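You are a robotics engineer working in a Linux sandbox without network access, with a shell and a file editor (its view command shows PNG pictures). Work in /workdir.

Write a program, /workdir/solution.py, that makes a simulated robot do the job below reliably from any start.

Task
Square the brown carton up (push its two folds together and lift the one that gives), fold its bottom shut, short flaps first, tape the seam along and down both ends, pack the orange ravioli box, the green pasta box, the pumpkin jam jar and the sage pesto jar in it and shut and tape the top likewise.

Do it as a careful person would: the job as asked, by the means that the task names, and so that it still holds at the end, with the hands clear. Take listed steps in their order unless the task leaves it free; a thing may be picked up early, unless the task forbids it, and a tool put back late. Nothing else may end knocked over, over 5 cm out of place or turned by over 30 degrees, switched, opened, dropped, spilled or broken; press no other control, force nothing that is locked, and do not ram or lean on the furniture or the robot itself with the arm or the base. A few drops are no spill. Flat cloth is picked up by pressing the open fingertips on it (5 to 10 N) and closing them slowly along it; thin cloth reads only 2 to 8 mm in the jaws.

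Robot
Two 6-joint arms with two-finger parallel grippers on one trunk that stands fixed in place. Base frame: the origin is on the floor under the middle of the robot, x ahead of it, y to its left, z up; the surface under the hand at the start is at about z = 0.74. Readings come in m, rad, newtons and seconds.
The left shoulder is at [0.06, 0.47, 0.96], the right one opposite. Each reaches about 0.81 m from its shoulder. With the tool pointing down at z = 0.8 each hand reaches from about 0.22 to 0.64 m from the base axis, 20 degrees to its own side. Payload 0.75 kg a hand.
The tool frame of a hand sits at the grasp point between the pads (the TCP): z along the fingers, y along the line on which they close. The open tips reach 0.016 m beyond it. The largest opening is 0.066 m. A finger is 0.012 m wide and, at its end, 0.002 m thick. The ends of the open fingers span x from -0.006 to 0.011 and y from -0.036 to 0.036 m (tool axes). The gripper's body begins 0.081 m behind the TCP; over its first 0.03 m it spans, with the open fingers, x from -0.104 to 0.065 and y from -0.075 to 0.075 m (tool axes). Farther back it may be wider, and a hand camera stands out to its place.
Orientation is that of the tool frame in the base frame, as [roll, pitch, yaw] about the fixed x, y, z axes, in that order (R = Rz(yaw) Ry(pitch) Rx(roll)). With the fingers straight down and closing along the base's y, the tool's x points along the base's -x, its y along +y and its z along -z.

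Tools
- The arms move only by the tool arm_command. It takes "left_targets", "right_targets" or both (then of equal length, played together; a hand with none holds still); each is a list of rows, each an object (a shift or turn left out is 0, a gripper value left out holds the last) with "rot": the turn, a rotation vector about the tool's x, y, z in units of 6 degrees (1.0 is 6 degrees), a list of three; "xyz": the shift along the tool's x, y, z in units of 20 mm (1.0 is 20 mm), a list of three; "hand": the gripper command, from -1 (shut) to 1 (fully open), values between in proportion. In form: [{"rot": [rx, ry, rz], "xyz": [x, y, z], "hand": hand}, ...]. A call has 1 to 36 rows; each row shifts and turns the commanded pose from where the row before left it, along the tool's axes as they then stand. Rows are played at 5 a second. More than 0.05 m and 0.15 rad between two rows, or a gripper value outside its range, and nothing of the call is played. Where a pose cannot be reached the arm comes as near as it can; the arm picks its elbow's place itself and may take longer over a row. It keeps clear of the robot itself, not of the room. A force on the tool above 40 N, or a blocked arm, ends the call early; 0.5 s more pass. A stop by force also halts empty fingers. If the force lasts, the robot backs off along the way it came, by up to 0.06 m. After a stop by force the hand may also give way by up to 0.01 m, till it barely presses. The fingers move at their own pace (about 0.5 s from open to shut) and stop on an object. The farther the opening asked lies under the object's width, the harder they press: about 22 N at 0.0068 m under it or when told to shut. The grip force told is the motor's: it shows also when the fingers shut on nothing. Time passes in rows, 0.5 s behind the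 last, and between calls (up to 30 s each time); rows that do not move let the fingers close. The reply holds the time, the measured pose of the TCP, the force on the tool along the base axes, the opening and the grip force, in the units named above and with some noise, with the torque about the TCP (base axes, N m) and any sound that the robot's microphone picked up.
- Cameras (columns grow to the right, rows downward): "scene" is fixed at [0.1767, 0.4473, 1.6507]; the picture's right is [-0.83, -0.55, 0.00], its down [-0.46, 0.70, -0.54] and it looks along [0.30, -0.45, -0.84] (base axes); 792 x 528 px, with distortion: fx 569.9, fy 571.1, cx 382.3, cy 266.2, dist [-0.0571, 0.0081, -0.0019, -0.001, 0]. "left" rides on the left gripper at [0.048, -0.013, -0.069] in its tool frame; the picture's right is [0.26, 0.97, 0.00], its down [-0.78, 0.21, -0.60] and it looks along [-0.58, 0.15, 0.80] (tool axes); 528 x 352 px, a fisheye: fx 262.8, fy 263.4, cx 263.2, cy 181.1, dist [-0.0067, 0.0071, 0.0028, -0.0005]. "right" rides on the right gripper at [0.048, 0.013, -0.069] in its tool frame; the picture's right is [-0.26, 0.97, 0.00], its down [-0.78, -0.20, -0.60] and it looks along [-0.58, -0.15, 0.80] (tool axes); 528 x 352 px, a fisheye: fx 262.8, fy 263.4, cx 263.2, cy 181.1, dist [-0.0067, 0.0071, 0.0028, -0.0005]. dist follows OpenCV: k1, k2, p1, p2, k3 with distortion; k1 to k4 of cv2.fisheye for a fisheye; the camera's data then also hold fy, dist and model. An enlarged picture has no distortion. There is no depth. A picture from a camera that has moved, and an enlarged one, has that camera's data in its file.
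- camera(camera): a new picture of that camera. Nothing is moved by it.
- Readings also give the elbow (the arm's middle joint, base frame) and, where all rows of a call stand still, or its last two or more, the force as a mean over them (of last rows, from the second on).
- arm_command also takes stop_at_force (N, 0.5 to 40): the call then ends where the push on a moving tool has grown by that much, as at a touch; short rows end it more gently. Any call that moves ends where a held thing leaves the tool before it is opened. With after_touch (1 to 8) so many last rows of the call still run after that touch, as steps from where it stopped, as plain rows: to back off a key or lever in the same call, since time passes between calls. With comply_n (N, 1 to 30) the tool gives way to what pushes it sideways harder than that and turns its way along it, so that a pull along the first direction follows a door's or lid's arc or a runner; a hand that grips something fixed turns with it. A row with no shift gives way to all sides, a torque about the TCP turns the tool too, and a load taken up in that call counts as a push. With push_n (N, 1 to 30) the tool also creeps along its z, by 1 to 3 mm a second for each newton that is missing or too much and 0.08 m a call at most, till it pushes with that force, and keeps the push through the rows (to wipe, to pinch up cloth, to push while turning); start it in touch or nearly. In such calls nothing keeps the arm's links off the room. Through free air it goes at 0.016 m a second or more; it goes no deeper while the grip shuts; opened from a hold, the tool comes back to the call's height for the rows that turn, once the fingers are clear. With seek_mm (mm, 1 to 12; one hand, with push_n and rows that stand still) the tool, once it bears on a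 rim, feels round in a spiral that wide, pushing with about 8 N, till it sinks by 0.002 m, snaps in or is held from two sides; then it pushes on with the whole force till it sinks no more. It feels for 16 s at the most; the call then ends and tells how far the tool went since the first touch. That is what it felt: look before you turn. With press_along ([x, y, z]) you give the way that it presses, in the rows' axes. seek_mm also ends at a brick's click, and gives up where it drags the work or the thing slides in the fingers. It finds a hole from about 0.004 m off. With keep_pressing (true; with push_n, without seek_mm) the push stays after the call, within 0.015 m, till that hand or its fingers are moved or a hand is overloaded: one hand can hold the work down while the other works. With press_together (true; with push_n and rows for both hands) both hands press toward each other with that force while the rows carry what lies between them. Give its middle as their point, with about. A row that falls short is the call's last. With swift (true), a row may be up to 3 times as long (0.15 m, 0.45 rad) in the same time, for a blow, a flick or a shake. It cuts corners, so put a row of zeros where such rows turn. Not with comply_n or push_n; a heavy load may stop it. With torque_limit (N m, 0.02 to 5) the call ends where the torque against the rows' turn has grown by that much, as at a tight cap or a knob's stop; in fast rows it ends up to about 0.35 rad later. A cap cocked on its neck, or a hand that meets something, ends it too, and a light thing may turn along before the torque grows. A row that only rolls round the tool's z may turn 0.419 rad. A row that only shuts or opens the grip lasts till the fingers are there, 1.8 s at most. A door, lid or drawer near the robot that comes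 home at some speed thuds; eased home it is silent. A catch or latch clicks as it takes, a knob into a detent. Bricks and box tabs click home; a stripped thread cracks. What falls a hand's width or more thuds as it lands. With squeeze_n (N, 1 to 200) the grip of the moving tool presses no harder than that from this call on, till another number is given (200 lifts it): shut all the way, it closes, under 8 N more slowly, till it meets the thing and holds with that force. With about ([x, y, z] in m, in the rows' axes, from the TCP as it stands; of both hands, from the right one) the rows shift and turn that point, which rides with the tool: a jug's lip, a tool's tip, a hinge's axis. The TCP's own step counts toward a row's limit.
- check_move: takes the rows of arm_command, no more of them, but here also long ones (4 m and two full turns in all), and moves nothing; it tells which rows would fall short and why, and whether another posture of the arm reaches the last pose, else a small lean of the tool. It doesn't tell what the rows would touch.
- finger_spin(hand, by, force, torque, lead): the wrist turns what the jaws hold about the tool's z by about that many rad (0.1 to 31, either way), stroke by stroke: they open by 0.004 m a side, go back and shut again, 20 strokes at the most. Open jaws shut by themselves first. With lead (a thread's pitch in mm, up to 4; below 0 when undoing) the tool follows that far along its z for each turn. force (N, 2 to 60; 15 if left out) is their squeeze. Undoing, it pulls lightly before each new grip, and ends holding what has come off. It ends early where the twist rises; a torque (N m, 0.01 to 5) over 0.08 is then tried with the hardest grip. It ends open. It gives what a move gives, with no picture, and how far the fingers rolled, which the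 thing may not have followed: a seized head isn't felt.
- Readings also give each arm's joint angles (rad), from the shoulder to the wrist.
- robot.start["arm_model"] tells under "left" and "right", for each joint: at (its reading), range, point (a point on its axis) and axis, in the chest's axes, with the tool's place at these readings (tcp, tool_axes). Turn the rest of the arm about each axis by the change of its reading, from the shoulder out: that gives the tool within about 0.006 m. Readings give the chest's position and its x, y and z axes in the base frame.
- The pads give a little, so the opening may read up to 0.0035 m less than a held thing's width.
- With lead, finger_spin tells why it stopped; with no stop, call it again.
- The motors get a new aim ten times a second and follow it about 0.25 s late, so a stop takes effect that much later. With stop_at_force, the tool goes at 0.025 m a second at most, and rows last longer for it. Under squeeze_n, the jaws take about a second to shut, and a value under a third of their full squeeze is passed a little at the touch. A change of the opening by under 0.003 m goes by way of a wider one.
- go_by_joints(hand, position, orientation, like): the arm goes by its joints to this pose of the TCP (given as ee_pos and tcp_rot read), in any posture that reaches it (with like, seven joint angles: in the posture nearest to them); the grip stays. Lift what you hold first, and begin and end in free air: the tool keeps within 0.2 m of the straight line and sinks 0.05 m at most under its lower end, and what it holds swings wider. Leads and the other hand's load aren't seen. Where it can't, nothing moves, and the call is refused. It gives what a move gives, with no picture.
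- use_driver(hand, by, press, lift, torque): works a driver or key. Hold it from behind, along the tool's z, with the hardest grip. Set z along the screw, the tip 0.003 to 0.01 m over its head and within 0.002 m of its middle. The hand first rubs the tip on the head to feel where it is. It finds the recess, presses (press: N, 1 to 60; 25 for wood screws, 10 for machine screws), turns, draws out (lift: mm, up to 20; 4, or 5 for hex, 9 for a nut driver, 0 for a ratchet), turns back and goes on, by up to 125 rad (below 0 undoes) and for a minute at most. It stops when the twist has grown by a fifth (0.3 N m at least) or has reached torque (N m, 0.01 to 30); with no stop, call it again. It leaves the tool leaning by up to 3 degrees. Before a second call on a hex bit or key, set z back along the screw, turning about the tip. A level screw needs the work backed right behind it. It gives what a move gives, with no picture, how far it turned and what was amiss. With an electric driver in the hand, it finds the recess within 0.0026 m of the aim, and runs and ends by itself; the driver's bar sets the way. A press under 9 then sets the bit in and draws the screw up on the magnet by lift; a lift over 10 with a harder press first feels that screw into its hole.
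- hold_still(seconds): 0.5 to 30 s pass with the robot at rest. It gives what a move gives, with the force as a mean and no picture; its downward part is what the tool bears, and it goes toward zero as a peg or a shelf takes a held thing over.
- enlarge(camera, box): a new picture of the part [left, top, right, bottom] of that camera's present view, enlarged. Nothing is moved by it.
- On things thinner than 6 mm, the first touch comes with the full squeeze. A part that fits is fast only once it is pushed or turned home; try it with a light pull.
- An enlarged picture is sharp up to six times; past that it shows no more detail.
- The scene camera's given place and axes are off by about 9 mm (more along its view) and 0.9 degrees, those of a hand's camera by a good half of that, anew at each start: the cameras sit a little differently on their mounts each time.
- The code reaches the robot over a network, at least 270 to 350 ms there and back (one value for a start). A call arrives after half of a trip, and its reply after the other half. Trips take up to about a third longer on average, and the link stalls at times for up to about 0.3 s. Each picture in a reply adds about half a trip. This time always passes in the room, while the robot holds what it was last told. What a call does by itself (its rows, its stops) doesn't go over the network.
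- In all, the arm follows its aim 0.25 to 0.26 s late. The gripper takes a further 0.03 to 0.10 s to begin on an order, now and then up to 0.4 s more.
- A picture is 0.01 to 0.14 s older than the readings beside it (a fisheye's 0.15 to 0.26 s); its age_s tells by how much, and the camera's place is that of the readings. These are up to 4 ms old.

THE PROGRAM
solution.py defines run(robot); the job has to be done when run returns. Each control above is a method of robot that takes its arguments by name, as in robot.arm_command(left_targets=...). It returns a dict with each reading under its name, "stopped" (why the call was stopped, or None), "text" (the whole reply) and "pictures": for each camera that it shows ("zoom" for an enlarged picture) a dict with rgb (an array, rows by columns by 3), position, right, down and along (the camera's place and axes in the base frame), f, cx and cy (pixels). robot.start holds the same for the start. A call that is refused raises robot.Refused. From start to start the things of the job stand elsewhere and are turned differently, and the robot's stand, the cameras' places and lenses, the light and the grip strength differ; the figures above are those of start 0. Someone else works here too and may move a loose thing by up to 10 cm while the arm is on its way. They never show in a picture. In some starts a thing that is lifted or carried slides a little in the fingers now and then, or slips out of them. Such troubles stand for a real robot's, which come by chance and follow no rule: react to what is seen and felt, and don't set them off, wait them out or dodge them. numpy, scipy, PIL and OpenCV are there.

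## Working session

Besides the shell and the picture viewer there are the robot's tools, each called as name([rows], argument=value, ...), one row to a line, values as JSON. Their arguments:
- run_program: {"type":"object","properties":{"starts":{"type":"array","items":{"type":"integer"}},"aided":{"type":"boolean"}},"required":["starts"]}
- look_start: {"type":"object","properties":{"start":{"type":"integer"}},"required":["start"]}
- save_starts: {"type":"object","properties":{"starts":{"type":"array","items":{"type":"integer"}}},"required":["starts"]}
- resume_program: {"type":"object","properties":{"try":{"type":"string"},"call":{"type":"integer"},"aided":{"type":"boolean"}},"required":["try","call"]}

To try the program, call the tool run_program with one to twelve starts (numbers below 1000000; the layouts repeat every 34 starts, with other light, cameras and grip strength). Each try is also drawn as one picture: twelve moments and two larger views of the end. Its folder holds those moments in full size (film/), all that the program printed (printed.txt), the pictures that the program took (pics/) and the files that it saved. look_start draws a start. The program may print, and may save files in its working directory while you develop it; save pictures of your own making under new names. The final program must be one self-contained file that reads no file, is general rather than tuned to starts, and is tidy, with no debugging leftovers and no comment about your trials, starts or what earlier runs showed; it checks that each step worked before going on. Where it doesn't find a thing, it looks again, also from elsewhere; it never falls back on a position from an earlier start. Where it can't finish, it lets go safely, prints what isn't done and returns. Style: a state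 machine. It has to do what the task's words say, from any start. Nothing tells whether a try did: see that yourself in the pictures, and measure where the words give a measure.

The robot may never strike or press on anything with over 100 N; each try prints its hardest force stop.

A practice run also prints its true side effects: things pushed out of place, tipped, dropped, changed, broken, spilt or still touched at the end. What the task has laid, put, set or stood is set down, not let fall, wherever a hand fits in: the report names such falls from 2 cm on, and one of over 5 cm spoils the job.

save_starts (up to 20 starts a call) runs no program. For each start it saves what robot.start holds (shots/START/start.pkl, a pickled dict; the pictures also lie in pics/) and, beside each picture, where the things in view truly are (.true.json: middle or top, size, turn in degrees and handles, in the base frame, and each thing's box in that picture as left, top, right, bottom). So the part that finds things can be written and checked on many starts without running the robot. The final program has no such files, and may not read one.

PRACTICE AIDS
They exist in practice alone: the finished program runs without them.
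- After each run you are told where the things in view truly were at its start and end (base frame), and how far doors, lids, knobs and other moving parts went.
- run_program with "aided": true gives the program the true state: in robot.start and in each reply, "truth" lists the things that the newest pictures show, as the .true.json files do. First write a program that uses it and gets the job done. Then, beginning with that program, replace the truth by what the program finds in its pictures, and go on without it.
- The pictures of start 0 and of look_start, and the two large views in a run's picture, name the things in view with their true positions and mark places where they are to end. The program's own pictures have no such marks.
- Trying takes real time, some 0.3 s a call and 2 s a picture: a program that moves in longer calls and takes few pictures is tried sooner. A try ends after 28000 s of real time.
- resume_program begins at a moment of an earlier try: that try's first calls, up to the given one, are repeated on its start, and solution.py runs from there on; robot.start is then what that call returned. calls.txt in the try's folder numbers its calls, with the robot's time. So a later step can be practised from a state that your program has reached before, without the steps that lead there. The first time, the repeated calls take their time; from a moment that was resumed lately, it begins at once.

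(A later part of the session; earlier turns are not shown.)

```bash
cd /workdir; ls; ls dev runs
```

```text
__pycache__
dev
mk
pics
runs
shots
solution.py
start0
tmp
dev:
e1.py
e10.py
e11.py
e12.py
e13.py
e14.py
e15.py
e16.py
e17.py
e18.py
e19.py
e2.py
e20.py
e21.py
e3.py
e4.py
e5.py
e6.py
e7.py
e8.py
e9.py
erect.py
fake.py
flap.py
gun.py
lay.py
lib0.py
mont.py
ortho.py
reachgun.py

runs:
003_start1
004_start33
005_start2
006_start2
007_start2
008_start2
009_start11
010_start11
011_start11
012_start11
013_start11
014_start2
015_start2
016_start14
017_start14
018_start14
019_start14
020_start14
021_start14
022_start14
023_start14
024_start14
025_start14
026_start14
027_start0
027_start1
027_start11
027_start14
027_start2
027_start33
028_start14
029_start14
030_start14
031_start14
032_start14
033_start14
034_start14
035_start14
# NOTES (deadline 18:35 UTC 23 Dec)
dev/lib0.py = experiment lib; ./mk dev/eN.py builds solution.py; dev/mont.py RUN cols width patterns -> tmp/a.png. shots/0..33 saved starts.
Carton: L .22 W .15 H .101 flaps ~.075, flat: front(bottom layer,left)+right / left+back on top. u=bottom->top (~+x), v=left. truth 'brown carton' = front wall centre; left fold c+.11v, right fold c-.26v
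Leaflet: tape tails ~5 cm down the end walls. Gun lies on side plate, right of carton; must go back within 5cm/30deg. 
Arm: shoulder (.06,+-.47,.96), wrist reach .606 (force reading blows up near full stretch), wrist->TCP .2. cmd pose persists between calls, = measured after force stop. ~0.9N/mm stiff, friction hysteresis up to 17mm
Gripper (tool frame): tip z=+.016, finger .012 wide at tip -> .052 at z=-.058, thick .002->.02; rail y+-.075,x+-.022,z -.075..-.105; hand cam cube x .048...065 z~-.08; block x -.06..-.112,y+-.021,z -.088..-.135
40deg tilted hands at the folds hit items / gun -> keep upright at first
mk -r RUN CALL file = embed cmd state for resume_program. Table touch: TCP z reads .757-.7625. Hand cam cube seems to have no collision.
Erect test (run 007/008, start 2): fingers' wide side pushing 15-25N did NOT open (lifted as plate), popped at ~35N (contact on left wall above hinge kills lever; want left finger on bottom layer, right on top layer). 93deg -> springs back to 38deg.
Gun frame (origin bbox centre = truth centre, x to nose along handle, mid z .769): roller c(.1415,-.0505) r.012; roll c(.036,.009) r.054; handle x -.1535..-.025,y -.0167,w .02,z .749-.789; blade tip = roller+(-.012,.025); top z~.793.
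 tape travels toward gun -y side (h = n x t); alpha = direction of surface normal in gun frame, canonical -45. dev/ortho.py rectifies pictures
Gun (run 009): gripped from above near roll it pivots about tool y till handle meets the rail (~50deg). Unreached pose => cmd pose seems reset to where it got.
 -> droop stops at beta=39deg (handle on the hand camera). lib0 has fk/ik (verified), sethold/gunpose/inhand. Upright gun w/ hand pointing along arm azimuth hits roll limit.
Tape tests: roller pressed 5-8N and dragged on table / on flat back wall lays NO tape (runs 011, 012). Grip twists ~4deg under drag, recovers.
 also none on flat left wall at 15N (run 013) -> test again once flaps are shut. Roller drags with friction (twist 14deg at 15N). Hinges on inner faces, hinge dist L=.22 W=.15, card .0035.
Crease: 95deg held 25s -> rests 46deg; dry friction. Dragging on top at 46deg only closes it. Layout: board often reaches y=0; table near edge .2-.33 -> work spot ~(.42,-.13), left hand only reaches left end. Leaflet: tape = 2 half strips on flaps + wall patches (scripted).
Rail in lean plane (25deg) lands on jars 11cm away (46N spike). Near items: rail parallel to fold, lean<=25. Long thinking costs real time (check date).
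```

```bash
cd /workdir; cat dev/lib0.py; cat mk
```

```text
import time, pickle, json
import numpy as np, cv2
from scipy.spatial.transform import Rotation as Rot
np.set_printoptions(precision=4, suppress=True, linewidth=160)
A=np.array
X,Y,Z=np.eye(3)
def unit(v): v=A(v,float); return v/np.linalg.norm(v)
def rot(axis,deg): return Rot.from_rotvec(unit(axis)*np.radians(deg)).as_matrix()
def rvec(R): return Rot.from_matrix(R).as_rotvec()
def rmat(v): return Rot.from_rotvec(v).as_matrix()
def tool(z,x):
    z=unit(z); x=unit(A(x,float)-z*(z@A(x,float))); return np.c_[x,np.cross(z,x),z]
def down(yaw=0): return rot(Z,yaw)@np.diag([-1.,1,-1])
SIDES=('left','right')
class Bot:
    def __init__(s,robot):
        s.r=robot; s.last=robot.start; s.cmd={}; s.grip={}; s.n=0; s.log=[]; s.seen={}
        for h in SIDES: s.sync(h); s.grip[h]=None
        try:
            st=RESUME
            for h in SIDES: s.cmd[h]=(A(st[h][0]),rmat(st[h][1]))
            s.n=st['n']
        except NameError: pass
    def pose(s,h): return A(s.last[h+'_ee_pos']),Rot.from_euler('xyz',s.last[h+'_tcp_rot']).as_matrix()
    def sync(s,h): s.cmd[h]=s.pose(h)
    def call(s,name,**k):
        r=getattr(s.r,name)(**k); s.n+=1
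        if 'left_ee_pos' in r: s.last=r
        if 'truth' in r: s.truth={t['name']:t for t in r['truth']}; s.seen.update(s.truth)
        s.log.append((s.n,name,k,{a:b for a,b in r.items() if a not in('pictures',)},{h:s.cmd[h] for h in SIDES}))
        return r
    def save(s): pickle.dump(s.log,open('log.pkl','wb'))
    def play(s,paths,**k):
        n=max(len(p) for p in paths.values()); r=None
        for i in range(0,n,36):
            kw=dict(k)
            for h,path in paths.items():
                path=list(path)+[path[-1]]*(n-len(path)); rows=[]
                p,R=s.cmd[h]
                for q,Q,g in path[i:i+36]:
                    row={'xyz':(R.T@(q-p)/0.02).tolist(),'rot':(rvec(R.T@Q)/np.radians(6)).tolist()}
                    if g is not None: row['hand']=float(g)
                    rows.append(row); p,R=q,Q
                kw[h+'_targets']=rows; s.cmd[h]=(p,R)
            r=s.call('arm_command',**kw)
            if 'out of reach' in r['text']:
                print('  REACH',s.n,[l[:150] for l in r['text'].split('\n') if 'out of reach' in l])
                for h in paths: s.sync(h)
                break
            snd=[l for l in r['text'].split('\n') if not l.startswith(('left','right','chest','clock','stopped','stops so far'))]
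            if snd: print('  NOTE',s.n,snd)
            if r['stopped']:
                print('  STOP',s.n,r['stopped'][:110])
                for h in paths: s.sync(h)
                break
        return r
    def line(s,h,*way,step=0.03,turn=0.12,g=None,n=None):
        p,R=s.cmd[h]; out=[]
        for q,Q in way:
            q=p if q is None else A(q,float); Q=R if Q is None else Q
            w=rvec(R.T@Q); m=n or max(1,int(np.ceil(max(np.linalg.norm(q-p)/step,np.linalg.norm(w)/turn))))
            out+=[(p+(q-p)*i/m,R@rmat(w*i/m),g) for i in range(1,m+1)]; p,R=q,Q
        return out
    def go(s,h,p=None,R=None,g=None,step=0.03,turn=0.12,n=None,**k):
        return s.play({h:s.line(h,(p,R),step=step,turn=turn,g=g,n=n)},**k)
    def go2(s,l,r,step=0.03,turn=0.12,gl=None,gr=None,**k):
        n=max(len(s.line('left',l,step=step,turn=turn)),len(s.line('right',r,step=step,turn=turn)))
        return s.play({'left':s.line('left',l,n=n,g=gl),'right':s.line('right',r,n=n,g=gr)},**k)
    def rel(s,h,d,**k): return s.go(h,s.cmd[h][0]+A(d),None,**k)
    def hand(s,h,g,n=3,**k): return s.play({h:[(*s.cmd[h],g)]*n},**k)
    def show(s,tag='',hs=SIDES):
        for h in hs:
            p,R=s.pose(h); c,C=s.cmd[h]
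            print(f'[{s.n}] {tag} {h[0]} p',p,'err',((p-c)*1000).round(1),np.degrees(rvec(R@C.T)).round(1),'F',s.last[h+'_force'],'w',s.last[h+'_grip_width'],s.last[h+'_grasp_force'])
    def state(s): print('STATE',s.n,'RESUME=',{h:(s.cmd[h][0].round(5).tolist(),rvec(s.cmd[h][1]).round(5).tolist()) for h in SIDES})
    def pic(s,c): return s.call('camera',camera=c)['pictures'][c]
    def zoom(s,c,box): return s.call('enlarge',camera=c,box=[float(b) for b in box])['pictures']['zoom']
    def zoom_at(s,p,size,cam=None):
        c=cam or SCENE; u=project(c,p)[0]; d=(A(p)-c['position'])@c['along']; hh=size/2*c['f']/d; w=hh*1.5
        w=min(w,396); hh=min(hh,264); u=[np.clip(u[0],w,792-w),np.clip(u[1],hh,528-hh)]
        return s.zoom('scene',[u[0]-w,u[1]-hh,u[0]+w,u[1]+hh])
def project(c,P):
    P=np.atleast_2d(A(P,float))-A(c['position']); x=P@A(c['right']); y=P@A(c['down']); z=P@A(c['along'])
    fy=c.get('fy',c['f']); m=c.get('model')
    if m=='fisheye':
        r=np.hypot(x,y)+1e-12; t=np.arctan2(r,z); k=c['dist']; t2=t*t
        d=t*(1+t2*(k[0]+t2*(k[1]+t2*(k[2]+t2*k[3]))))/r; x,y=x*d,y*d
    else:
        x,y=x/z,y/z
        if m=='radial':
            k1,k2,p1,p2,k3=c['dist']; r2=x*x+y*y; d=1+r2*(k1+r2*(k2+r2*k3))
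            x,y=x*d+2*p1*x*y+p2*(r2+2*x*x),y*d+p1*(r2+2*y*y)+2*p2*x*y
    return np.c_[c['f']*x+c['cx'],fy*y+c['cy']]
def rays(c,uv):
    uv=np.atleast_2d(A(uv,float)); K=A([[c['f'],0,c['cx']],[0,c.get('fy',c['f']),c['cy']],[0,0,1]]); m=c.get('model')
    if m=='fisheye': n=cv2.fisheye.undistortPoints(uv[:,None],K,A(c['dist'],float))[:,0]
    else: n=cv2.undistortPoints(uv[:,None],K,A(c['dist'],float) if m=='radial' else None)[:,0]
    d=n[:,:1]*A(c['right'])+n[:,1:]*A(c['down'])+A(c['along']); return d/np.linalg.norm(d,axis=1)[:,None]
def on_plane(c,uv,z):
    d=rays(c,uv); o=A(c['position']); return o+d*((z-o[2])/d[:,2])[:,None]
def run(robot):
    global SCENE
    b=Bot(robot)
    b.truth={t['name']:t for t in robot.start.get('truth',[])}
    SCENE=robot.start['pictures'].get('scene') or b.pic('scene')
    try: main(b)
    finally: b.save()
SH={'left':A([0.06,0.47,0.96]),'right':A([0.06,-0.47,0.96])}
def reach(h,p,R): return np.linalg.norm(A(p)-0.1997*R[:,2]-SH[h])
def servo(b,h,p,R=None,it=2,g=None,**k):
    p=A(p,float); b.go(h,p,R,g=g,**k)
    for i in range(it):
        e=p-b.pose(h)[0]
        if np.linalg.norm(e)<0.002: break
        b.rel(h,e,n=2)
def walls(b,tag='',c='scene'):
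    if c: b.pic(c)
    t=b.truth; s=''
    for n,x in t.items():
        if 'now' in x: s+=f" {''.join(w[0] for w in n.split()[2:])}={x['now']:.0f}"
    x=t.get('brown carton')
    print(f'[{b.n}] {tag}:',s,'|',x and (x['centre'],x['yaw'],x['tilt']))
def lean(d,deg,x): return tool(-Z*np.cos(np.radians(deg))+unit(d)*np.sin(np.radians(deg)),x)
def tip(p,R): return A(p)-0.016*R[:,2]
def tipof(b,h): p,R=b.pose(h); return p+0.016*R[:,2]
HOLD={}
def sethold(beta,gx0=-0.05,piv=0.0):
    G=ry(np.radians(beta))@np.diag([-1.,1,-1]); HOLD['G']=G; HOLD['r']=G@A([0.1415-gx0,-0.0338,0])+A([0,0,piv])
def gunpose(c,t,alpha,d=-Z):
    a=np.radians(alpha); gx=np.cos(a)*d+np.sin(a)*t; gz=-np.cross(d,t); R=np.c_[gx,np.cross(gz,gx),gz]@HOLD['G'].T
    return A(c)-R@HOLD['r'],R
def roller(b): p,R=b.pose('right'); return p+R@HOLD['r']
def inhand(b,tag=''):
    g=b.truth.get('red tape gun')
    if not g: print(tag,'gun unseen'); return
    p,R=b.pose('right'); c=R.T@(A(g['centre'])-p); hd=R.T@(A(g['handles'][0])-p); d=c-hd
    print(f'[{b.n}] {tag} gun in hand c',c,'beta',round(np.degrees(np.arctan2(d[2],-d[0])),1),'twist',round(np.degrees(np.arcsin(d[1]/np.linalg.norm(d)))-10,1),'tilt',g['tilt'],'yaw',g['yaw'])
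def gunt(b,tag=''):
    g=b.truth.get('red tape gun'); print(f'[{b.n}]',tag,'gun',g and {k:g[k] for k in g if k not in('name','size')})
LO=A([-3.054,-1.815,0.035,-3.054,-1.8326,-3.054]); HI=A([3.054,1.2217,3.107,3.054,2.199,3.054])
def rx(a): return rmat([a,0,0])
def ry(a): return rmat([0,a,0])
def rz(a): return rmat([0,0,a])
R0=ry(-np.pi/2)@np.diag([-1.,1,-1])
def fk(h,q,full=False):
    m=1 if h=='right' else -1; B=rz(m*q[0]); e=SH[h]+B@ry(q[1])@A([0.06,0,0.3]); F=B@ry(q[1]+q[2]-np.pi/2); w=e+0.3*F[:,0]
    R=F@rx(m*q[3])@ry(q[4])@rx(m*q[5])@R0; p=w+0.1997*R[:,2]
    return (p,R,e,w) if full else (p,R)
def joints(b,h): q=b.last[h+'_joint angles']; return A(q[:2]+q[3:])
def ik(h,p,R,near=None):
    m=1 if h=='right' else -1; w=A(p)-0.1997*R[:,2]-SH[h]; r=np.hypot(w[0],w[1]); d=np.linalg.norm(w); a=np.hypot(0.06,0.3)
    if d>a+0.3-1e-4: return None
    az=np.arctan2(w[1],w[0]); up=np.arctan2(w[2],r)+np.arccos((a*a+d*d-0.09)/(2*a*d)); q2=np.pi/2-up-np.arctan2(0.06,0.3)
    pit=np.arctan2(a*np.sin(up)-w[2],r-a*np.cos(up)); M=(rz(az)@ry(pit)).T@R@R0.T
    q6=np.arccos(np.clip(M[0,0],-1,1)); q5=np.arctan2(M[1,0],-M[2,0]); q7=np.arctan2(M[0,1],M[0,2]); wr=lambda x:(x+np.pi)%(2*np.pi)-np.pi
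    s=[A([m*az,q2,pit-q2+np.pi/2,m*q5,q6,m*q7]),A([m*az,q2,pit-q2+np.pi/2,m*wr(q5+np.pi),-q6,m*wr(q7+np.pi)])]
    if near is None: return s
    for q in s: q[[3,5]]=near[[3,5]]+wr(q[[3,5]]-near[[3,5]])
    return min(s,key=lambda q:np.abs(q-near).sum())
def margin(q): return min((q-LO).min(),(HI-q).min())
def jpath(b,h,q1,g=None,step=0.03,turn=0.11,q0=None):
    q0=ik(h,*b.cmd[h],near=joints(b,h)) if q0 is None else q0
    P=[fk(h,q0+(q1-q0)*s) for s in np.linspace(0,1,21)]
    n=int(np.ceil(20*max(max(np.linalg.norm(a[0]-c[0])/step,np.linalg.norm(rvec(a[1].T@c[1]))/turn) for a,c in zip(P,P[1:]))))
    return [(*fk(h,q0+(q1-q0)*i/n),g) for i in range(1,n+1)]
def jgo(b,h,p,R,g=None,**k):
    q=ik(h,p,R)[0]; print('  jgo',h,q.round(2)); return b.play({h:jpath(b,h,q,g,**k)})
def jac(h,q):
    p,R=fk(h,q); J=np.zeros((6,6))
    for i in range(6):
        d=q.copy(); d[i]+=1e-5; a,B=fk(h,d); J[:,i]=np.r_[a-p,rvec(B@R.T)]/1e-5
    return J
KP=A([170,265,227,75,37,15.])
def load(b,h,p,R,F,at=0.016):
    q=ik(h,p,R,near=joints(b,h)); F=A(F,float)
    return fk(h,q+jac(h,q).T@np.r_[F,np.cross(at*R[:,2],F)]/KP)
def frame(b):
    t=b.truth['brown carton']; c=A(t['centre']); c[2]=0.74; u=rot(Z,t['yaw']+90)@X; return c,u,np.cross(Z,u)
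def theta(b):
    b.pic('scene'); T=b.truth
    for k in('brown carton left wall','brown carton right wall'):
        if k in T: return T[k]['now']
    return 180-T['brown carton back wall']['now'] if 'brown carton back wall' in T else -1
def mm(p): return (A(p)*1000).round().astype(int)
def clamp(b,p,Q,s,tau,gap,F=0,half=0.1135,off=(0,0,0),flip=1):
    # Q columns: closing line, squeeze axis (to the left), side the hand leans to
    h='left' if s>0 else 'right'; a=np.radians(tau); z=-s*Q[:,1]*np.cos(a)-Q[:,2]*np.sin(a)
    R=tool(z,-flip*Q[:,2]); t=p+Q@A(off)+s*Q[:,1]*(half+gap+0.006*abs(np.sin(a)))
    return load(b,h,tip(t,R),R,-s*Q[:,1]*F) if F else (tip(t,R),R)
def both(b,fn,n,g=None,**k):
    P=[fn(i/n) for i in range(1,n+1)]
    return b.play({'left':[(*p[0],g) for p in P],'right':[(*p[1],g) for p in P]},**k)
def angles(b,tag='',c='scene'):
    if c: b.pic(c)
    t=b.truth; s=''.join(f" {''.join(w[0] for w in n.split()[2:])}={x['now']:.0f}" for n,x in sorted(t.items()) if 'now' in x)
    x=t.get('brown carton'); print(f'[{b.n}] {tag}:',s,'|',x and (x['centre'],x['yaw'],x['tilt']))
#!/usr/bin/env python3
# mk [-r RUN CALL] files...
import sys,glob,pickle,py_compile,os
os.chdir('/workdir')
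from scipy.spatial.transform import Rotation as Rot
a=sys.argv[1:]; head=''
if a[0]=='-r':
    run=sorted(glob.glob(f'runs/{a[1]}*'))[-1]; n=int(a[2]); a=a[3:]
    e=[e for e in pickle.load(open(run+'/log.pkl','rb')) if e[0]==n][0]
    st={h:(p.tolist(),Rot.from_matrix(R).as_rotvec().tolist()) for h,(p,R) in e[4].items()}
    if e[3].get('stopped'):
        for h in st:
            if h+'_targets' in e[2]: st[h]=(e[3][h+'_ee_pos'],Rot.from_euler('xyz',e[3][h+'_tcp_rot']).as_rotvec().tolist())
    st['n']=n; head=f'RESUME={st}\n'; print(run,e[1])
open('solution.py','w').write(head+open('dev/lib0.py').read()+''.join(open(f).read() for f in a))
py_compile.compile('solution.py',doraise=True)
```

```bash
cd /workdir; for f in erect e11 e13 flap e16 e18 gun e19 e20 e21; do echo "#### $f"; cat dev/$f.py; done
```

```text
#### erect
def pop(b,ll,lr,F):
    c,u,v=frame(b); RL=lean(-v,ll,v); RR=lean(v,lr,-v); g=0.2
    P={'left':c+v*0.124,'right':c-v*0.278}
    b.go2((tip(P['left']+Z*0.06,RL),RL),(tip(P['right']+Z*0.06,RR),RR),gl=g,gr=g)
    b.go2((tip(P['left']+Z*0.012,RL),RL),(tip(P['right']+Z*0.010,RR),RR))
    e={h:(P[h]-tipof(b,h))*A([1,1,0]) for h in SIDES}
    b.go2((b.cmd['left'][0]+e['left']-Z*0.02,None),(b.cmd['right'][0]+e['right']-Z*0.018,None),n=5)
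    L=tipof(b,'left'); Rr=tipof(b,'right')
    Rr=Rr+v*((L-Rr)@v-0.378)+Z*0.002
    b.go2(load(b,'left',tip(L,RL),RL,-Z*2),load(b,'right',tip(Rr,RR),RR,v*3),step=0.005)
    b.go2(load(b,'left',tip(L,RL),RL,-v*F*0.85-Z*2),load(b,'right',tip(Rr,RR),RR,v*F),step=0.008)
    L=tipof(b,'left'); Rr=tipof(b,'right'); d0=(L-Rr)@v; print('d0',mm(d0),theta(b),b.last['left_force'],b.last['right_force'])
    for h in (0.02,0.04,0.06,0.08):
        p=Rr+Z*h+v*(d0-np.sqrt(d0**2-h*h)); n=unit(L-p)
        b.go2(load(b,'left',tip(L,RL),RL,-n*F*0.85-Z*2),load(b,'right',tip(p,RR),RR,n*F),n=6)
        d=tipof(b,'left')-tipof(b,'right'); th=theta(b); print(' h',mm(-d[2]),'len',mm(np.linalg.norm(d)),'th',th,b.last['left_force'],b.last['right_force'])
        if th>8: return L,v,th
def diamond(b,L,v,t,f=0):
    ph=np.radians(max(0,t-45)*0.32); a=np.radians(t)-ph
    Ap=L+Z*0.22*np.sin(ph); C=Ap-v*(0.22*np.cos(ph)+0.15*np.cos(a)+0.013); C[2]=0.7435+0.15*np.sin(a)-np.interp(t,[10,60],[0.008,0.016])
    RL=lean(-v,max(19,np.degrees(a)-31),v); RR=lean(v,15,-v)
    return (*load(b,'left',tip(Ap,RL),RL,-v*f),None),(*load(b,'right',tip(C,RR),RR,v*f),None)
def sweep(b,L,v,ts):
    for t0,t1 in zip(ts,ts[1:]):
        P=[diamond(b,L,v,t,np.interp(t,[10,40],[14,3])) for t in np.linspace(t0,t1,int(abs(t1-t0)/3)+2)[1:]]
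        b.play({'left':[p[0] for p in P],'right':[p[1] for p in P]})
        T=theta(b); k=b.truth.get('brown carton',{}); print(b.n,t1,'th',T,'d',mm(tipof(b,'left')-tipof(b,'right')),k.get('centre'),k.get('tilt'),k.get('yaw'),joints(b,'left').round(1))
#### e11
def pop(b,ll,lr,F):
    c,u,v=frame(b); RL=lean(-v,ll,v); RR=lean(v,lr,-v); g=0.2
    P={'left':c+v*0.124,'right':c-v*0.278}
    b.go2((tip(P['left']+Z*0.06,RL),RL),(tip(P['right']+Z*0.06,RR),RR),gl=g,gr=g)
    b.go2((tip(P['left']+Z*0.012,RL),RL),(tip(P['right']+Z*0.010,RR),RR))
    e={h:(P[h]-tipof(b,h))*A([1,1,0]) for h in SIDES}
    b.go2((b.cmd['left'][0]+e['left']-Z*0.02,None),(b.cmd['right'][0]+e['right']-Z*0.018,None),n=5)
    L=tipof(b,'left'); Rr=tipof(b,'right')
    Rr=Rr+v*((L-Rr)@v-0.378)+Z*0.002
    b.go2(load(b,'left',tip(L,RL),RL,-Z*2),load(b,'right',tip(Rr,RR),RR,v*3),step=0.005)
    b.go2(load(b,'left',tip(L,RL),RL,-v*F*0.85-Z*2),load(b,'right',tip(Rr,RR),RR,v*F),step=0.008)
    L=tipof(b,'left'); Rr=tipof(b,'right'); d0=(L-Rr)@v; print('d0',mm(d0),theta(b),b.last['left_force'],b.last['right_force'])
    for h in (0.02,0.04,0.06,0.08):
        p=Rr+Z*h+v*(d0-np.sqrt(d0**2-h*h)); n=unit(L-p)
        b.go2(load(b,'left',tip(L,RL),RL,-n*F*0.85-Z*2),load(b,'right',tip(p,RR),RR,n*F),n=6)
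        d=tipof(b,'left')-tipof(b,'right'); th=theta(b); print(' h',mm(-d[2]),'len',mm(np.linalg.norm(d)),'th',th,b.last['left_force'],b.last['right_force'])
        if th>8: return L,v,th
def diamond(b,L,v,t,f=0):
    ph=np.radians(max(0,t-45)*0.32); a=np.radians(t)-ph
    Ap=L+Z*0.22*np.sin(ph); C=Ap-v*(0.22*np.cos(ph)+0.15*np.cos(a)+0.013); C[2]=0.7435+0.15*np.sin(a)-np.interp(t,[10,60],[0.008,0.016])
    RL=lean(-v,max(19,np.degrees(a)-31),v); RR=lean(v,15,-v)
    return (*load(b,'left',tip(Ap,RL),RL,-v*f),None),(*load(b,'right',tip(C,RR),RR,v*f),None)
def sweep(b,L,v,ts):
    for t0,t1 in zip(ts,ts[1:]):
        P=[diamond(b,L,v,t,np.interp(t,[10,40],[14,3])) for t in np.linspace(t0,t1,int(abs(t1-t0)/3)+2)[1:]]
        b.play({'left':[p[0] for p in P],'right':[p[1] for p in P]})
        T=theta(b); k=b.truth.get('brown carton',{}); print(b.n,t1,'th',T,'d',mm(tipof(b,'left')-tipof(b,'right')),k.get('centre'),k.get('tilt'),k.get('yaw'),joints(b,'left').round(1))
def main(b):
    x=pop(b,19,15,21)
    if not x: return
    L,v,th=x
    sweep(b,L,v,[th,50,80,100,120,140,115,90])
    b.go2((b.cmd['left'][0]+v*0.02-Z*0.01,None),(b.cmd['right'][0]-v*0.03,None),step=0.005); print(theta(b))
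    b.go2((b.cmd['left'][0]+v*0.05+Z*0.03,None),(b.cmd['right'][0]-v*0.06+Z*0.05,None),step=0.01); print('free',theta(b))
#### e13
def main(b):
    u=rot(Z,18)@X; v=np.cross(Z,u); p=A([0.3855,-0.0605,0.819]); Q=np.c_[u,v,Z]; off=(-0.01,0,0)
    pair=lambda p,Q,tau,gap,F=0:[clamp(b,p,Q,s,tau,gap,F,off=off) for s in(1,-1)]
    b.go2(*pair(p+Z*0.03,Q,40,0.035),gl=0.5,gr=0.5); b.go2(*pair(p,Q,40,0.012))
    both(b,lambda s:pair(p,Q,40,0.012*(1-s)-0.003*s,8*s+0.01),6); b.show('sq')
    p1=A([0.40,-0.09,0.93]); 
    both(b,lambda s:pair(p+(p1-p)*A([s*s,s*s,s]),rot(Z,-18*s*s)@Q,40*(1-s*s),-0.003,8),12); b.show('up'); angles(b,'up')
    Q1=np.eye(3)
    both(b,lambda s:pair(p1,rot(Y,90*s)@Q1,0,-0.003,8),16); b.show('rolled'); angles(b,'rolled'); print(joints(b,'left'),joints(b,'right'))
    Q2=rot(Y,90); p2=A([0.40,-0.09,0.866])
    both(b,lambda s:pair(p1+(p2-p1)*s,Q2,0,-0.003,8),10); b.show('down')
    both(b,lambda s:pair(p2,Q2,0,-0.003+0.03*s,8*(1-s)+0.01),6); angles(b,'free')
    b.go2(([0.36,0.12,1.0],lean(-Y,50,Y)),([0.40,-0.30,1.0],lean(Y,50,-Y))); angles(b,'free')
    for k,x in b.truth.items():
        if 'wall' in k or 'flap' in k: print(k[13:],x['centre'])
#### flap
def fl(b,name):
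    t=b.truth['brown carton '+name+' flap']; p=A(t['pivot']); ax=unit(t['axis']); return p,np.cross(ax,Z),ax
def arc(f,a,r,off=0.008):
    p,i,ax=f; a=np.radians(a); return p+r*(Z*np.cos(a)+i*np.sin(a))+off*(Z*np.sin(a)-i*np.cos(a))
def brief(b,tag=''):
    b.pic('scene'); t=b.truth; s=''.join(f" {''.join(w[0] for w in n.split()[2:])}={x['now']:.0f}" for n,x in sorted(t.items()) if 'now' in x and (abs(x['now'])>0.6 or 'bottom' in n))
    x=t.get('brown carton inside'); k=t.get('brown carton',{}); print(f'[{b.n}] {tag}:',s,'|',x and (x['top'],x['yaw']),k.get('tilt'))
def box(b):
    T=b.truth; g=lambda k:T.get('brown carton'+k); C=[]; v=None
    if g(''): v=rot(Z,g('')['yaw'])@-X
    for k in(' back wall',' left wall',' right wall'):
        if v is None and g(k):
            v=unit((A(g(k)['centre'])-g(k)['pivot'])*A([1,1,0]))
            if k!=' back wall': v=np.cross(Z,v)
    if v@A([-0.5,0.87,0])<0: v=-v
    u=np.cross(v,Z); W=[A(g(k)['centre']) if g(k) else None for k in('',' back wall',' left wall',' right wall')]
    if W[2] is not None and W[3] is not None: return (W[2]+W[3])/2,unit((W[2]-W[3])*A([1,1,0]))*np.sign((W[2]-W[3])@v)
    if W[0] is not None and W[1] is not None: return (W[0]+W[1])/2,v
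    return np.mean([w+d for w,d in zip(W,(u*0.0768,-u*0.0768,-v*0.1118,v*0.1118)) if w is not None],0),v
def frames(c,v,top):
    u=np.cross(v,Z); p=A([c[0],c[1],top]); return [(p+v*0.11-Z*0.0035,-v,u),(p-v*0.11-Z*0.0035,v,u)],[(p-u*0.075,u,v),(p+u*0.075,-u,v)]
def move(b,c,v,c1,psi1,F=12,tau=20):
    psi=np.degrees(np.arctan2(-v[0],v[1])); pair=lambda p,ps,gap,F=0:[clamp(b,p,rot(Z,ps),s,tau,gap,F) for s in(1,-1)]
    b.go2(*pair(c+Z*0.14,psi,0.05),gl=0.5,gr=0.5); b.go2(*pair(c,psi,0.02))
    both(b,lambda s:pair(c,psi,0.02*(1-s)-0.003*s,F*s+0.01),6)
    both(b,lambda s:pair(c+(c1-c)*s+Z*0.03*min(1,5*s,5*(1-s)),psi+(psi1-psi)*s,-0.003,F),20)
    both(b,lambda s:pair(c1,psi1,-0.003+0.03*s,F*(1-s)+0.01),6)
    b.go2(*pair(c1+Z*0.14,psi1,0.05))
def shorts(b,F,a,r,ln,off=0.008,up=0):
    out=[]
    for f in F:
        z=lean(f[1],ln,X)[:,2]; u=f[2]; z=unit(z+0.15*u); R=tool(z,-u)
        out.append((tip(arc(f,a,r,off)+Z*up+u*0.01,R),R))
    return out
def longs(b,G,a,r,off,up=0,fw=0,sh=(0.03,-0.01),ln=33):
    out=[]; v=G[0][2]
    for f,s,d in zip(G,(1,-1),sh):
        R=lean(-s*v,ln,s*v); out.append((tip(arc(f,a,r,off)+v*d+Z*up-f[1]*(0.034-fw*(s>0)),R),R))
    return out
def longs(b,G,a,r,off,up=0,fw=0,sl=0.035):
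    u,v=G[0][1],G[0][2]; RL=lean(-v,45,v); RR=tool(-Z+0.47*v+0.36*u,-u)
    return (tip(arc(G[0],a,r,off)+v*sl+Z*up-u*(0.034-fw),RL),RL),(tip(arc(G[1],a,r,off+0.02*np.cos(np.radians(a)))-v*0.04+Z*up,RR),RR)
def longs(b,G,a,r,off,up=0,fw=0,sl=0.015,sr=0.015):
    u,v=G[0][1],G[0][2]; RL=lean(-v,50,v); RR=lean(u,40,-u)
    return (tip(arc(G[1],a,r,off)+v*sl+Z*up+u*(0.034-fw),RL),RL),(tip(arc(G[0],a,r,off)+v*sr+Z*up,RR),RR)
OFF={h:np.zeros(3) for h in SIDES}
def track(b,fn,segs,n,gain=0.7,lim=0.04):
    for k in range(segs):
        def f(s):
            P=fn((k+s)/segs); return [(p+OFF[h],R) for h,(p,R) in zip(SIDES,P)]
        both(b,f,n)
        for h,(p,R) in zip(SIDES,fn((k+1)/segs)):
            o=OFF[h]+gain*(p-b.pose(h)[0]); OFF[h]=o*min(1,lim/np.linalg.norm(o))
#### e16
def main(b):
    b.pic('scene'); F=[fl(b,'left bottom'),fl(b,'right bottom')]
    def pair(a,r,ln,off=0.008,up=0,Fz=0):
        out=[]
        for f,h in zip(F,SIDES):
            z=lean(f[1],ln,X)[:,2]; u=np.cross(f[1],Z); u*=np.sign(u[0]); z=unit(z+0.15*u); R=tool(z,-u)
            out.append((tip(arc(f,a,r,off)+Z*up+u*0.01,R),R))
        return out
    b.go2(*pair(60,0.04,20,0.01,0.07),gl=-1,gr=-1); b.go2(*pair(60,0.04,20,0.01))
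    both(b,lambda s:pair(60+75*s,0.04,20,0.003),10); brief(b,'135'); b.show()
    both(b,lambda s:pair(135,0.04,20,0.003,0.06*s),4); brief(b,'rel')
    for k in range(2):
        both(b,lambda s:pair(135,0.04,20,0.003,0.06*(1-s)),4); both(b,lambda s:pair(135,0.04,20,0.003,0.06*s),4)
    brief(b,'cyc')
    both(b,lambda s:pair(135+20*s,0.04,20-20*s,0.003,0.06*(1-s)**2),10); brief(b,'155'); b.show()
    both(b,lambda s:pair(155-20*s,0.04,20*s,0.003,0.06*s*s),6); brief(b,'rel')
    for k in range(2):
        both(b,lambda s:pair(135,0.04,20,0.003,0.06*(1-s)),4); b.call('hold_still',seconds=20); brief(b,'held')
        both(b,lambda s:pair(135,0.04,20,0.003,0.06*s),4); brief(b,'rel')
#### e18
def main(b):
    b.pic('scene'); c,v=box(b); F,G=frames(c,v,0.9165); u=G[0][1]
    b.go2(*longs(b,G,0,0.06,0.025,0.04),gl=1,gr=1); print(joints(b,'left'),joints(b,'right')); b.go2(*longs(b,G,0,0.06,0.025))
    track(b,lambda s:longs(b,G,30*s,0.06,0.025-0.02*s),2,3); brief(b,'30'); b.show()
    track(b,lambda s:longs(b,G,30+30*s,0.06-0.005*s,0.005),2,3); brief(b,'60'); b.show()
    track(b,lambda s:longs(b,G,60+30*s,0.055-0.005*s,0.005-0.002*s,sl=0.015+0.02*s),3,3); brief(b,'90'); b.show(); print(OFF)
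    track(b,lambda s:longs(b,G,90,0.05,0.003,fw=0.059*s,sl=0.035+0.035*s),2,5); brief(b,'over'); b.show()
    b.rel('right',Z*0.10-u*0.05); brief(b,'left only'); b.show()
    b.zoom_at(c+Z*0.05,0.35); b.pic('left')
#### gun
HOLD['G']=rz(np.pi)@ry(np.radians(47))@np.diag([-1.,1,-1]); HOLD['r']=A([0.137,0.044,0.135])
def gunfit(b,tag=''):
    g=b.truth.get('red tape gun')
    if not g: print(tag,'gun unseen'); return HOLD.get('G'),HOLD.get('r')
    p,R=b.pose('right'); c=R.T@(A(g['centre'])-p); hd=R.T@(A(g['handles'][0])-p); d=unit(c-hd)
    be=np.arctan2(d[2],d[0]); G=rz(np.pi)@ry(be)@np.diag([-1.,1,-1]); tw=np.arcsin(d@G[:,1])-np.arctan2(0.0167,0.0893); G=G@rz(tw)
    r=(c+hd)/2+G@(A([0.1415,-0.0505,0])-A([-0.0446,-0.0083,0]))
    print(f'[{b.n}] {tag} gun beta {np.degrees(be):.1f} twist {np.degrees(tw):.1f} grip',mm(G.T@-c),'roller in hand',mm(r),'world',mm(p+R@r)); return G,r
def gun_at(b,c,t,ha,F=(0,0,0)):
    p,R=gunpose(c,t,-ha); F=A(F,float)
    q=ik('right',p,R,near=joints(b,'right'))
    return fk('right',q+jac('right',q).T@np.r_[F,np.cross(A(c)-p,F)]/KP)
def gpath(b,pts,t,n):
    out=[]
    for (c0,h0,F0),(c1,h1,F1) in zip(pts,pts[1:]):
        for s in np.arange(1,n+1)/n: out.append((*gun_at(b,c0+(c1-c0)*s,t,h0+(h1-h0)*s,F0+(F1-F0)*s),None))
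    return b.play({'right':out})
def pickgun(b):
    g=b.seen.get('red tape gun',{'centre':[0.453,-0.438,0.769],'yaw':9}); Rg=rot(Z,g['yaw']); p=A(g['centre'])+Rg@A([-0.05,-0.0167,0]); p[2]=0.768; R=down(g['yaw']+180)
    q=ik('right',p+Z*0.22,R)[0]; q[5]=np.clip(q[5],-3.0,3.0); print(q); R=fk('right',q)[1]
    b.play({'right':jpath(b,'right',q,g=0.4,turn=0.14)})
    servo(b,'right',p+Z*0.05,R); servo(b,'right',p,R,step=0.015); b.hand('right',-1,n=5)
    b.rel('right',[0,0,0.24],step=0.02); b.call('hold_still',seconds=1); b.pic('scene'); return gunfit(b,'lifted')
#### e19
def main(b):
    b.rel('right',[0,-0.12,0.05]); b.pic('scene'); c,t=box(b); print(c,t); c[2]=0.92
    HOLD['G'],HOLD['r']=pickgun(b); O=np.zeros(3)
    q=ik('right',*gunpose(c-t*0.19-Z*0.03,t,25))[0]; print(q); b.play({'right':jpath(b,'right',q,turn=0.1)}); b.pic('scene'); HOLD['G'],HOLD['r']=gunfit(b,'upright')
    gpath(b,[(c-t*0.19-Z*0.03,-25,O),(c-t*0.145-Z*0.055,-25,O)],t,5); b.zoom_at(c-t*0.12,0.3); b.show('near',['right']); print(mm(roller(b)))
    gpath(b,[(c-t*0.145-Z*0.055,-25,O),(c-t*0.1255-Z*0.055,-25,t*7)],t,6); b.zoom_at(c-t*0.12,0.3); b.show('press',['right']); gunfit(b)
    gpath(b,[(c-t*0.1255-Z*0.055,-25,t*7),(c-t*0.1255-Z*0.005,-25,t*7+Z*4)],t,10); b.zoom_at(c-t*0.12,0.3); b.show('up',['right']); gunfit(b)
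    gpath(b,[(c-t*0.1255-Z*0.005,-25,t*7+Z*4),(c-t*0.122+Z*0.008,-20,t*6+Z*0),(c-t*0.11+Z*0.012,-15,t*4-Z*7),(c-t*0.07+Z*0.012,-5,t*4-Z*8),(c-t*0.03+Z*0.012,0,t*4-Z*8)],t,5); b.zoom_at(c-t*0.08,0.3); b.show('top'); gunfit(b); brief(b); b.pic('left')
#### e20
def main(b):
    b.rel('left',[0,0,-0.012],n=2); b.pic('scene'); c,t=box(b); print(c,t); c[2]=0.92; O=np.zeros(3)
    HOLD['G'],HOLD['r']=gunfit(b,'start')
    def st(tag): b.pic('scene'); gunfit(b,tag); print('   F',b.last['right_force'],'box',mm(box(b)[0]))
    gpath(b,[(c-t*0.1255-Z*0.005,-25,t*7+Z*4),(c-t*0.1255+Z*0.03,-25,t*2+Z*6)],t,8); st('up'); b.pic('left')
    gpath(b,[(c-t*0.1255+Z*0.03,-25,t*2+Z*6),(c-t*0.095+Z*0.03,-10,t*5+Z*4)],t,6); st('over'); b.pic('left')
    gpath(b,[(c-t*0.095+Z*0.03,-10,t*5+Z*4),(c-t*0.095+Z*0.012,-10,t*4-Z*6)],t,5); st('down'); b.pic('left')
    gpath(b,[(c-t*0.095+Z*0.012,-10,t*4-Z*6),(c-t*0.05+Z*0.012,0,t*6-Z*6)],t,8); st('roll'); b.pic('left')
    gpath(b,[(c-t*0.05+Z*0.012,0,t*6-Z*6),(c+t*0.0+Z*0.012,0,t*6-Z*6)],t,8); st('roll'); b.pic('left'); brief(b)
    b.rel('left',Z*0.06,step=0.015); b.go('left',c+t*0.10+Z*0.12,lean(-t,20,t)); brief(b,'left off'); b.pic('left'); b.zoom('left',[160,80,380,300]); b.pic('right')
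#### e21
def main(b):
    b.pic('scene'); c,t=box(b); c[2]=0.92; O=np.zeros(3); u=np.cross(t,Z)
    HOLD['G'],HOLD['r']=gunfit(b,'start')
    def st(tag):
        b.pic('scene'); gunfit(b,tag); k,v=box(b); r=roller(b)-k; print('   F',b.last['right_force'],'box',mm(k),round(np.degrees(np.arctan2(-v[0],v[1]))),'rel',mm([r@np.cross(v,Z),r@v,r[2]-0.054]))
    st('0'); d=rot(Z,50)@u; R=lean(-d,50,d); P=c+u*0.055+t*0.02
    b.go('left',tip(P+Z*0.06,R),R,g=-1); servo(b,'left',tip(P+Z*0.015,R)); e=b.cmd['left'][0]-b.pose('left')[0]
    p,Q=load(b,'left',tip(P,R),R,-Z*14); b.go('left',p+e*A([1,1,0]),Q,step=0.006); b.show('hold',['left']); b.pic('left')
    r=roller(b); s0=(r-c)@t
    gpath(b,[(c+t*s0+Z*0.012,0,t*3-Z*6),(c+t*0.06+Z*0.012,20,t*6-Z*6)],t,8); st('roll')
    gpath(b,[(c+t*0.06+Z*0.012,20,t*6-Z*6),(c+t*0.105+Z*0.012,45,t*6-Z*6)],t,8); st('roll'); b.pic('left')
    gpath(b,[(c+t*0.105+Z*0.012,45,t*6-Z*6),(c+t*0.135+Z*0.012,50,t*6),(c+t*0.135-Z*0.015,55,t*3-Z*4)],t,6); st('corner')
    gpath(b,[(c+t*0.135-Z*0.015,55,t*3-Z*4),(c+t*0.1255-Z*0.015,55,-t*6-Z*4),(c+t*0.1255-Z*0.06,55,-t*6-Z*6)],t,8); st('down'); b.pic('left')
    for h0,h1 in((55,40),(40,28),(28,18)):
        gpath(b,[(c+t*0.1255-Z*0.06,h0,-t*6-Z*6),(c+t*0.1255-Z*0.06,h1,-t*6-Z*6)],t,5); st(f'tilt {h1}')
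    gpath(b,[(c+t*0.1255-Z*0.06,18,-t*6-Z*6),(c+t*0.18-Z*0.06,18,O)],t,8); st('away')
    b.rel('left',Z*0.06,step=0.015); b.go('left',c+t*0.12+u*0.16+Z*0.07,lean(-u,40,u)); brief(b,'left off'); b.pic('left')
```

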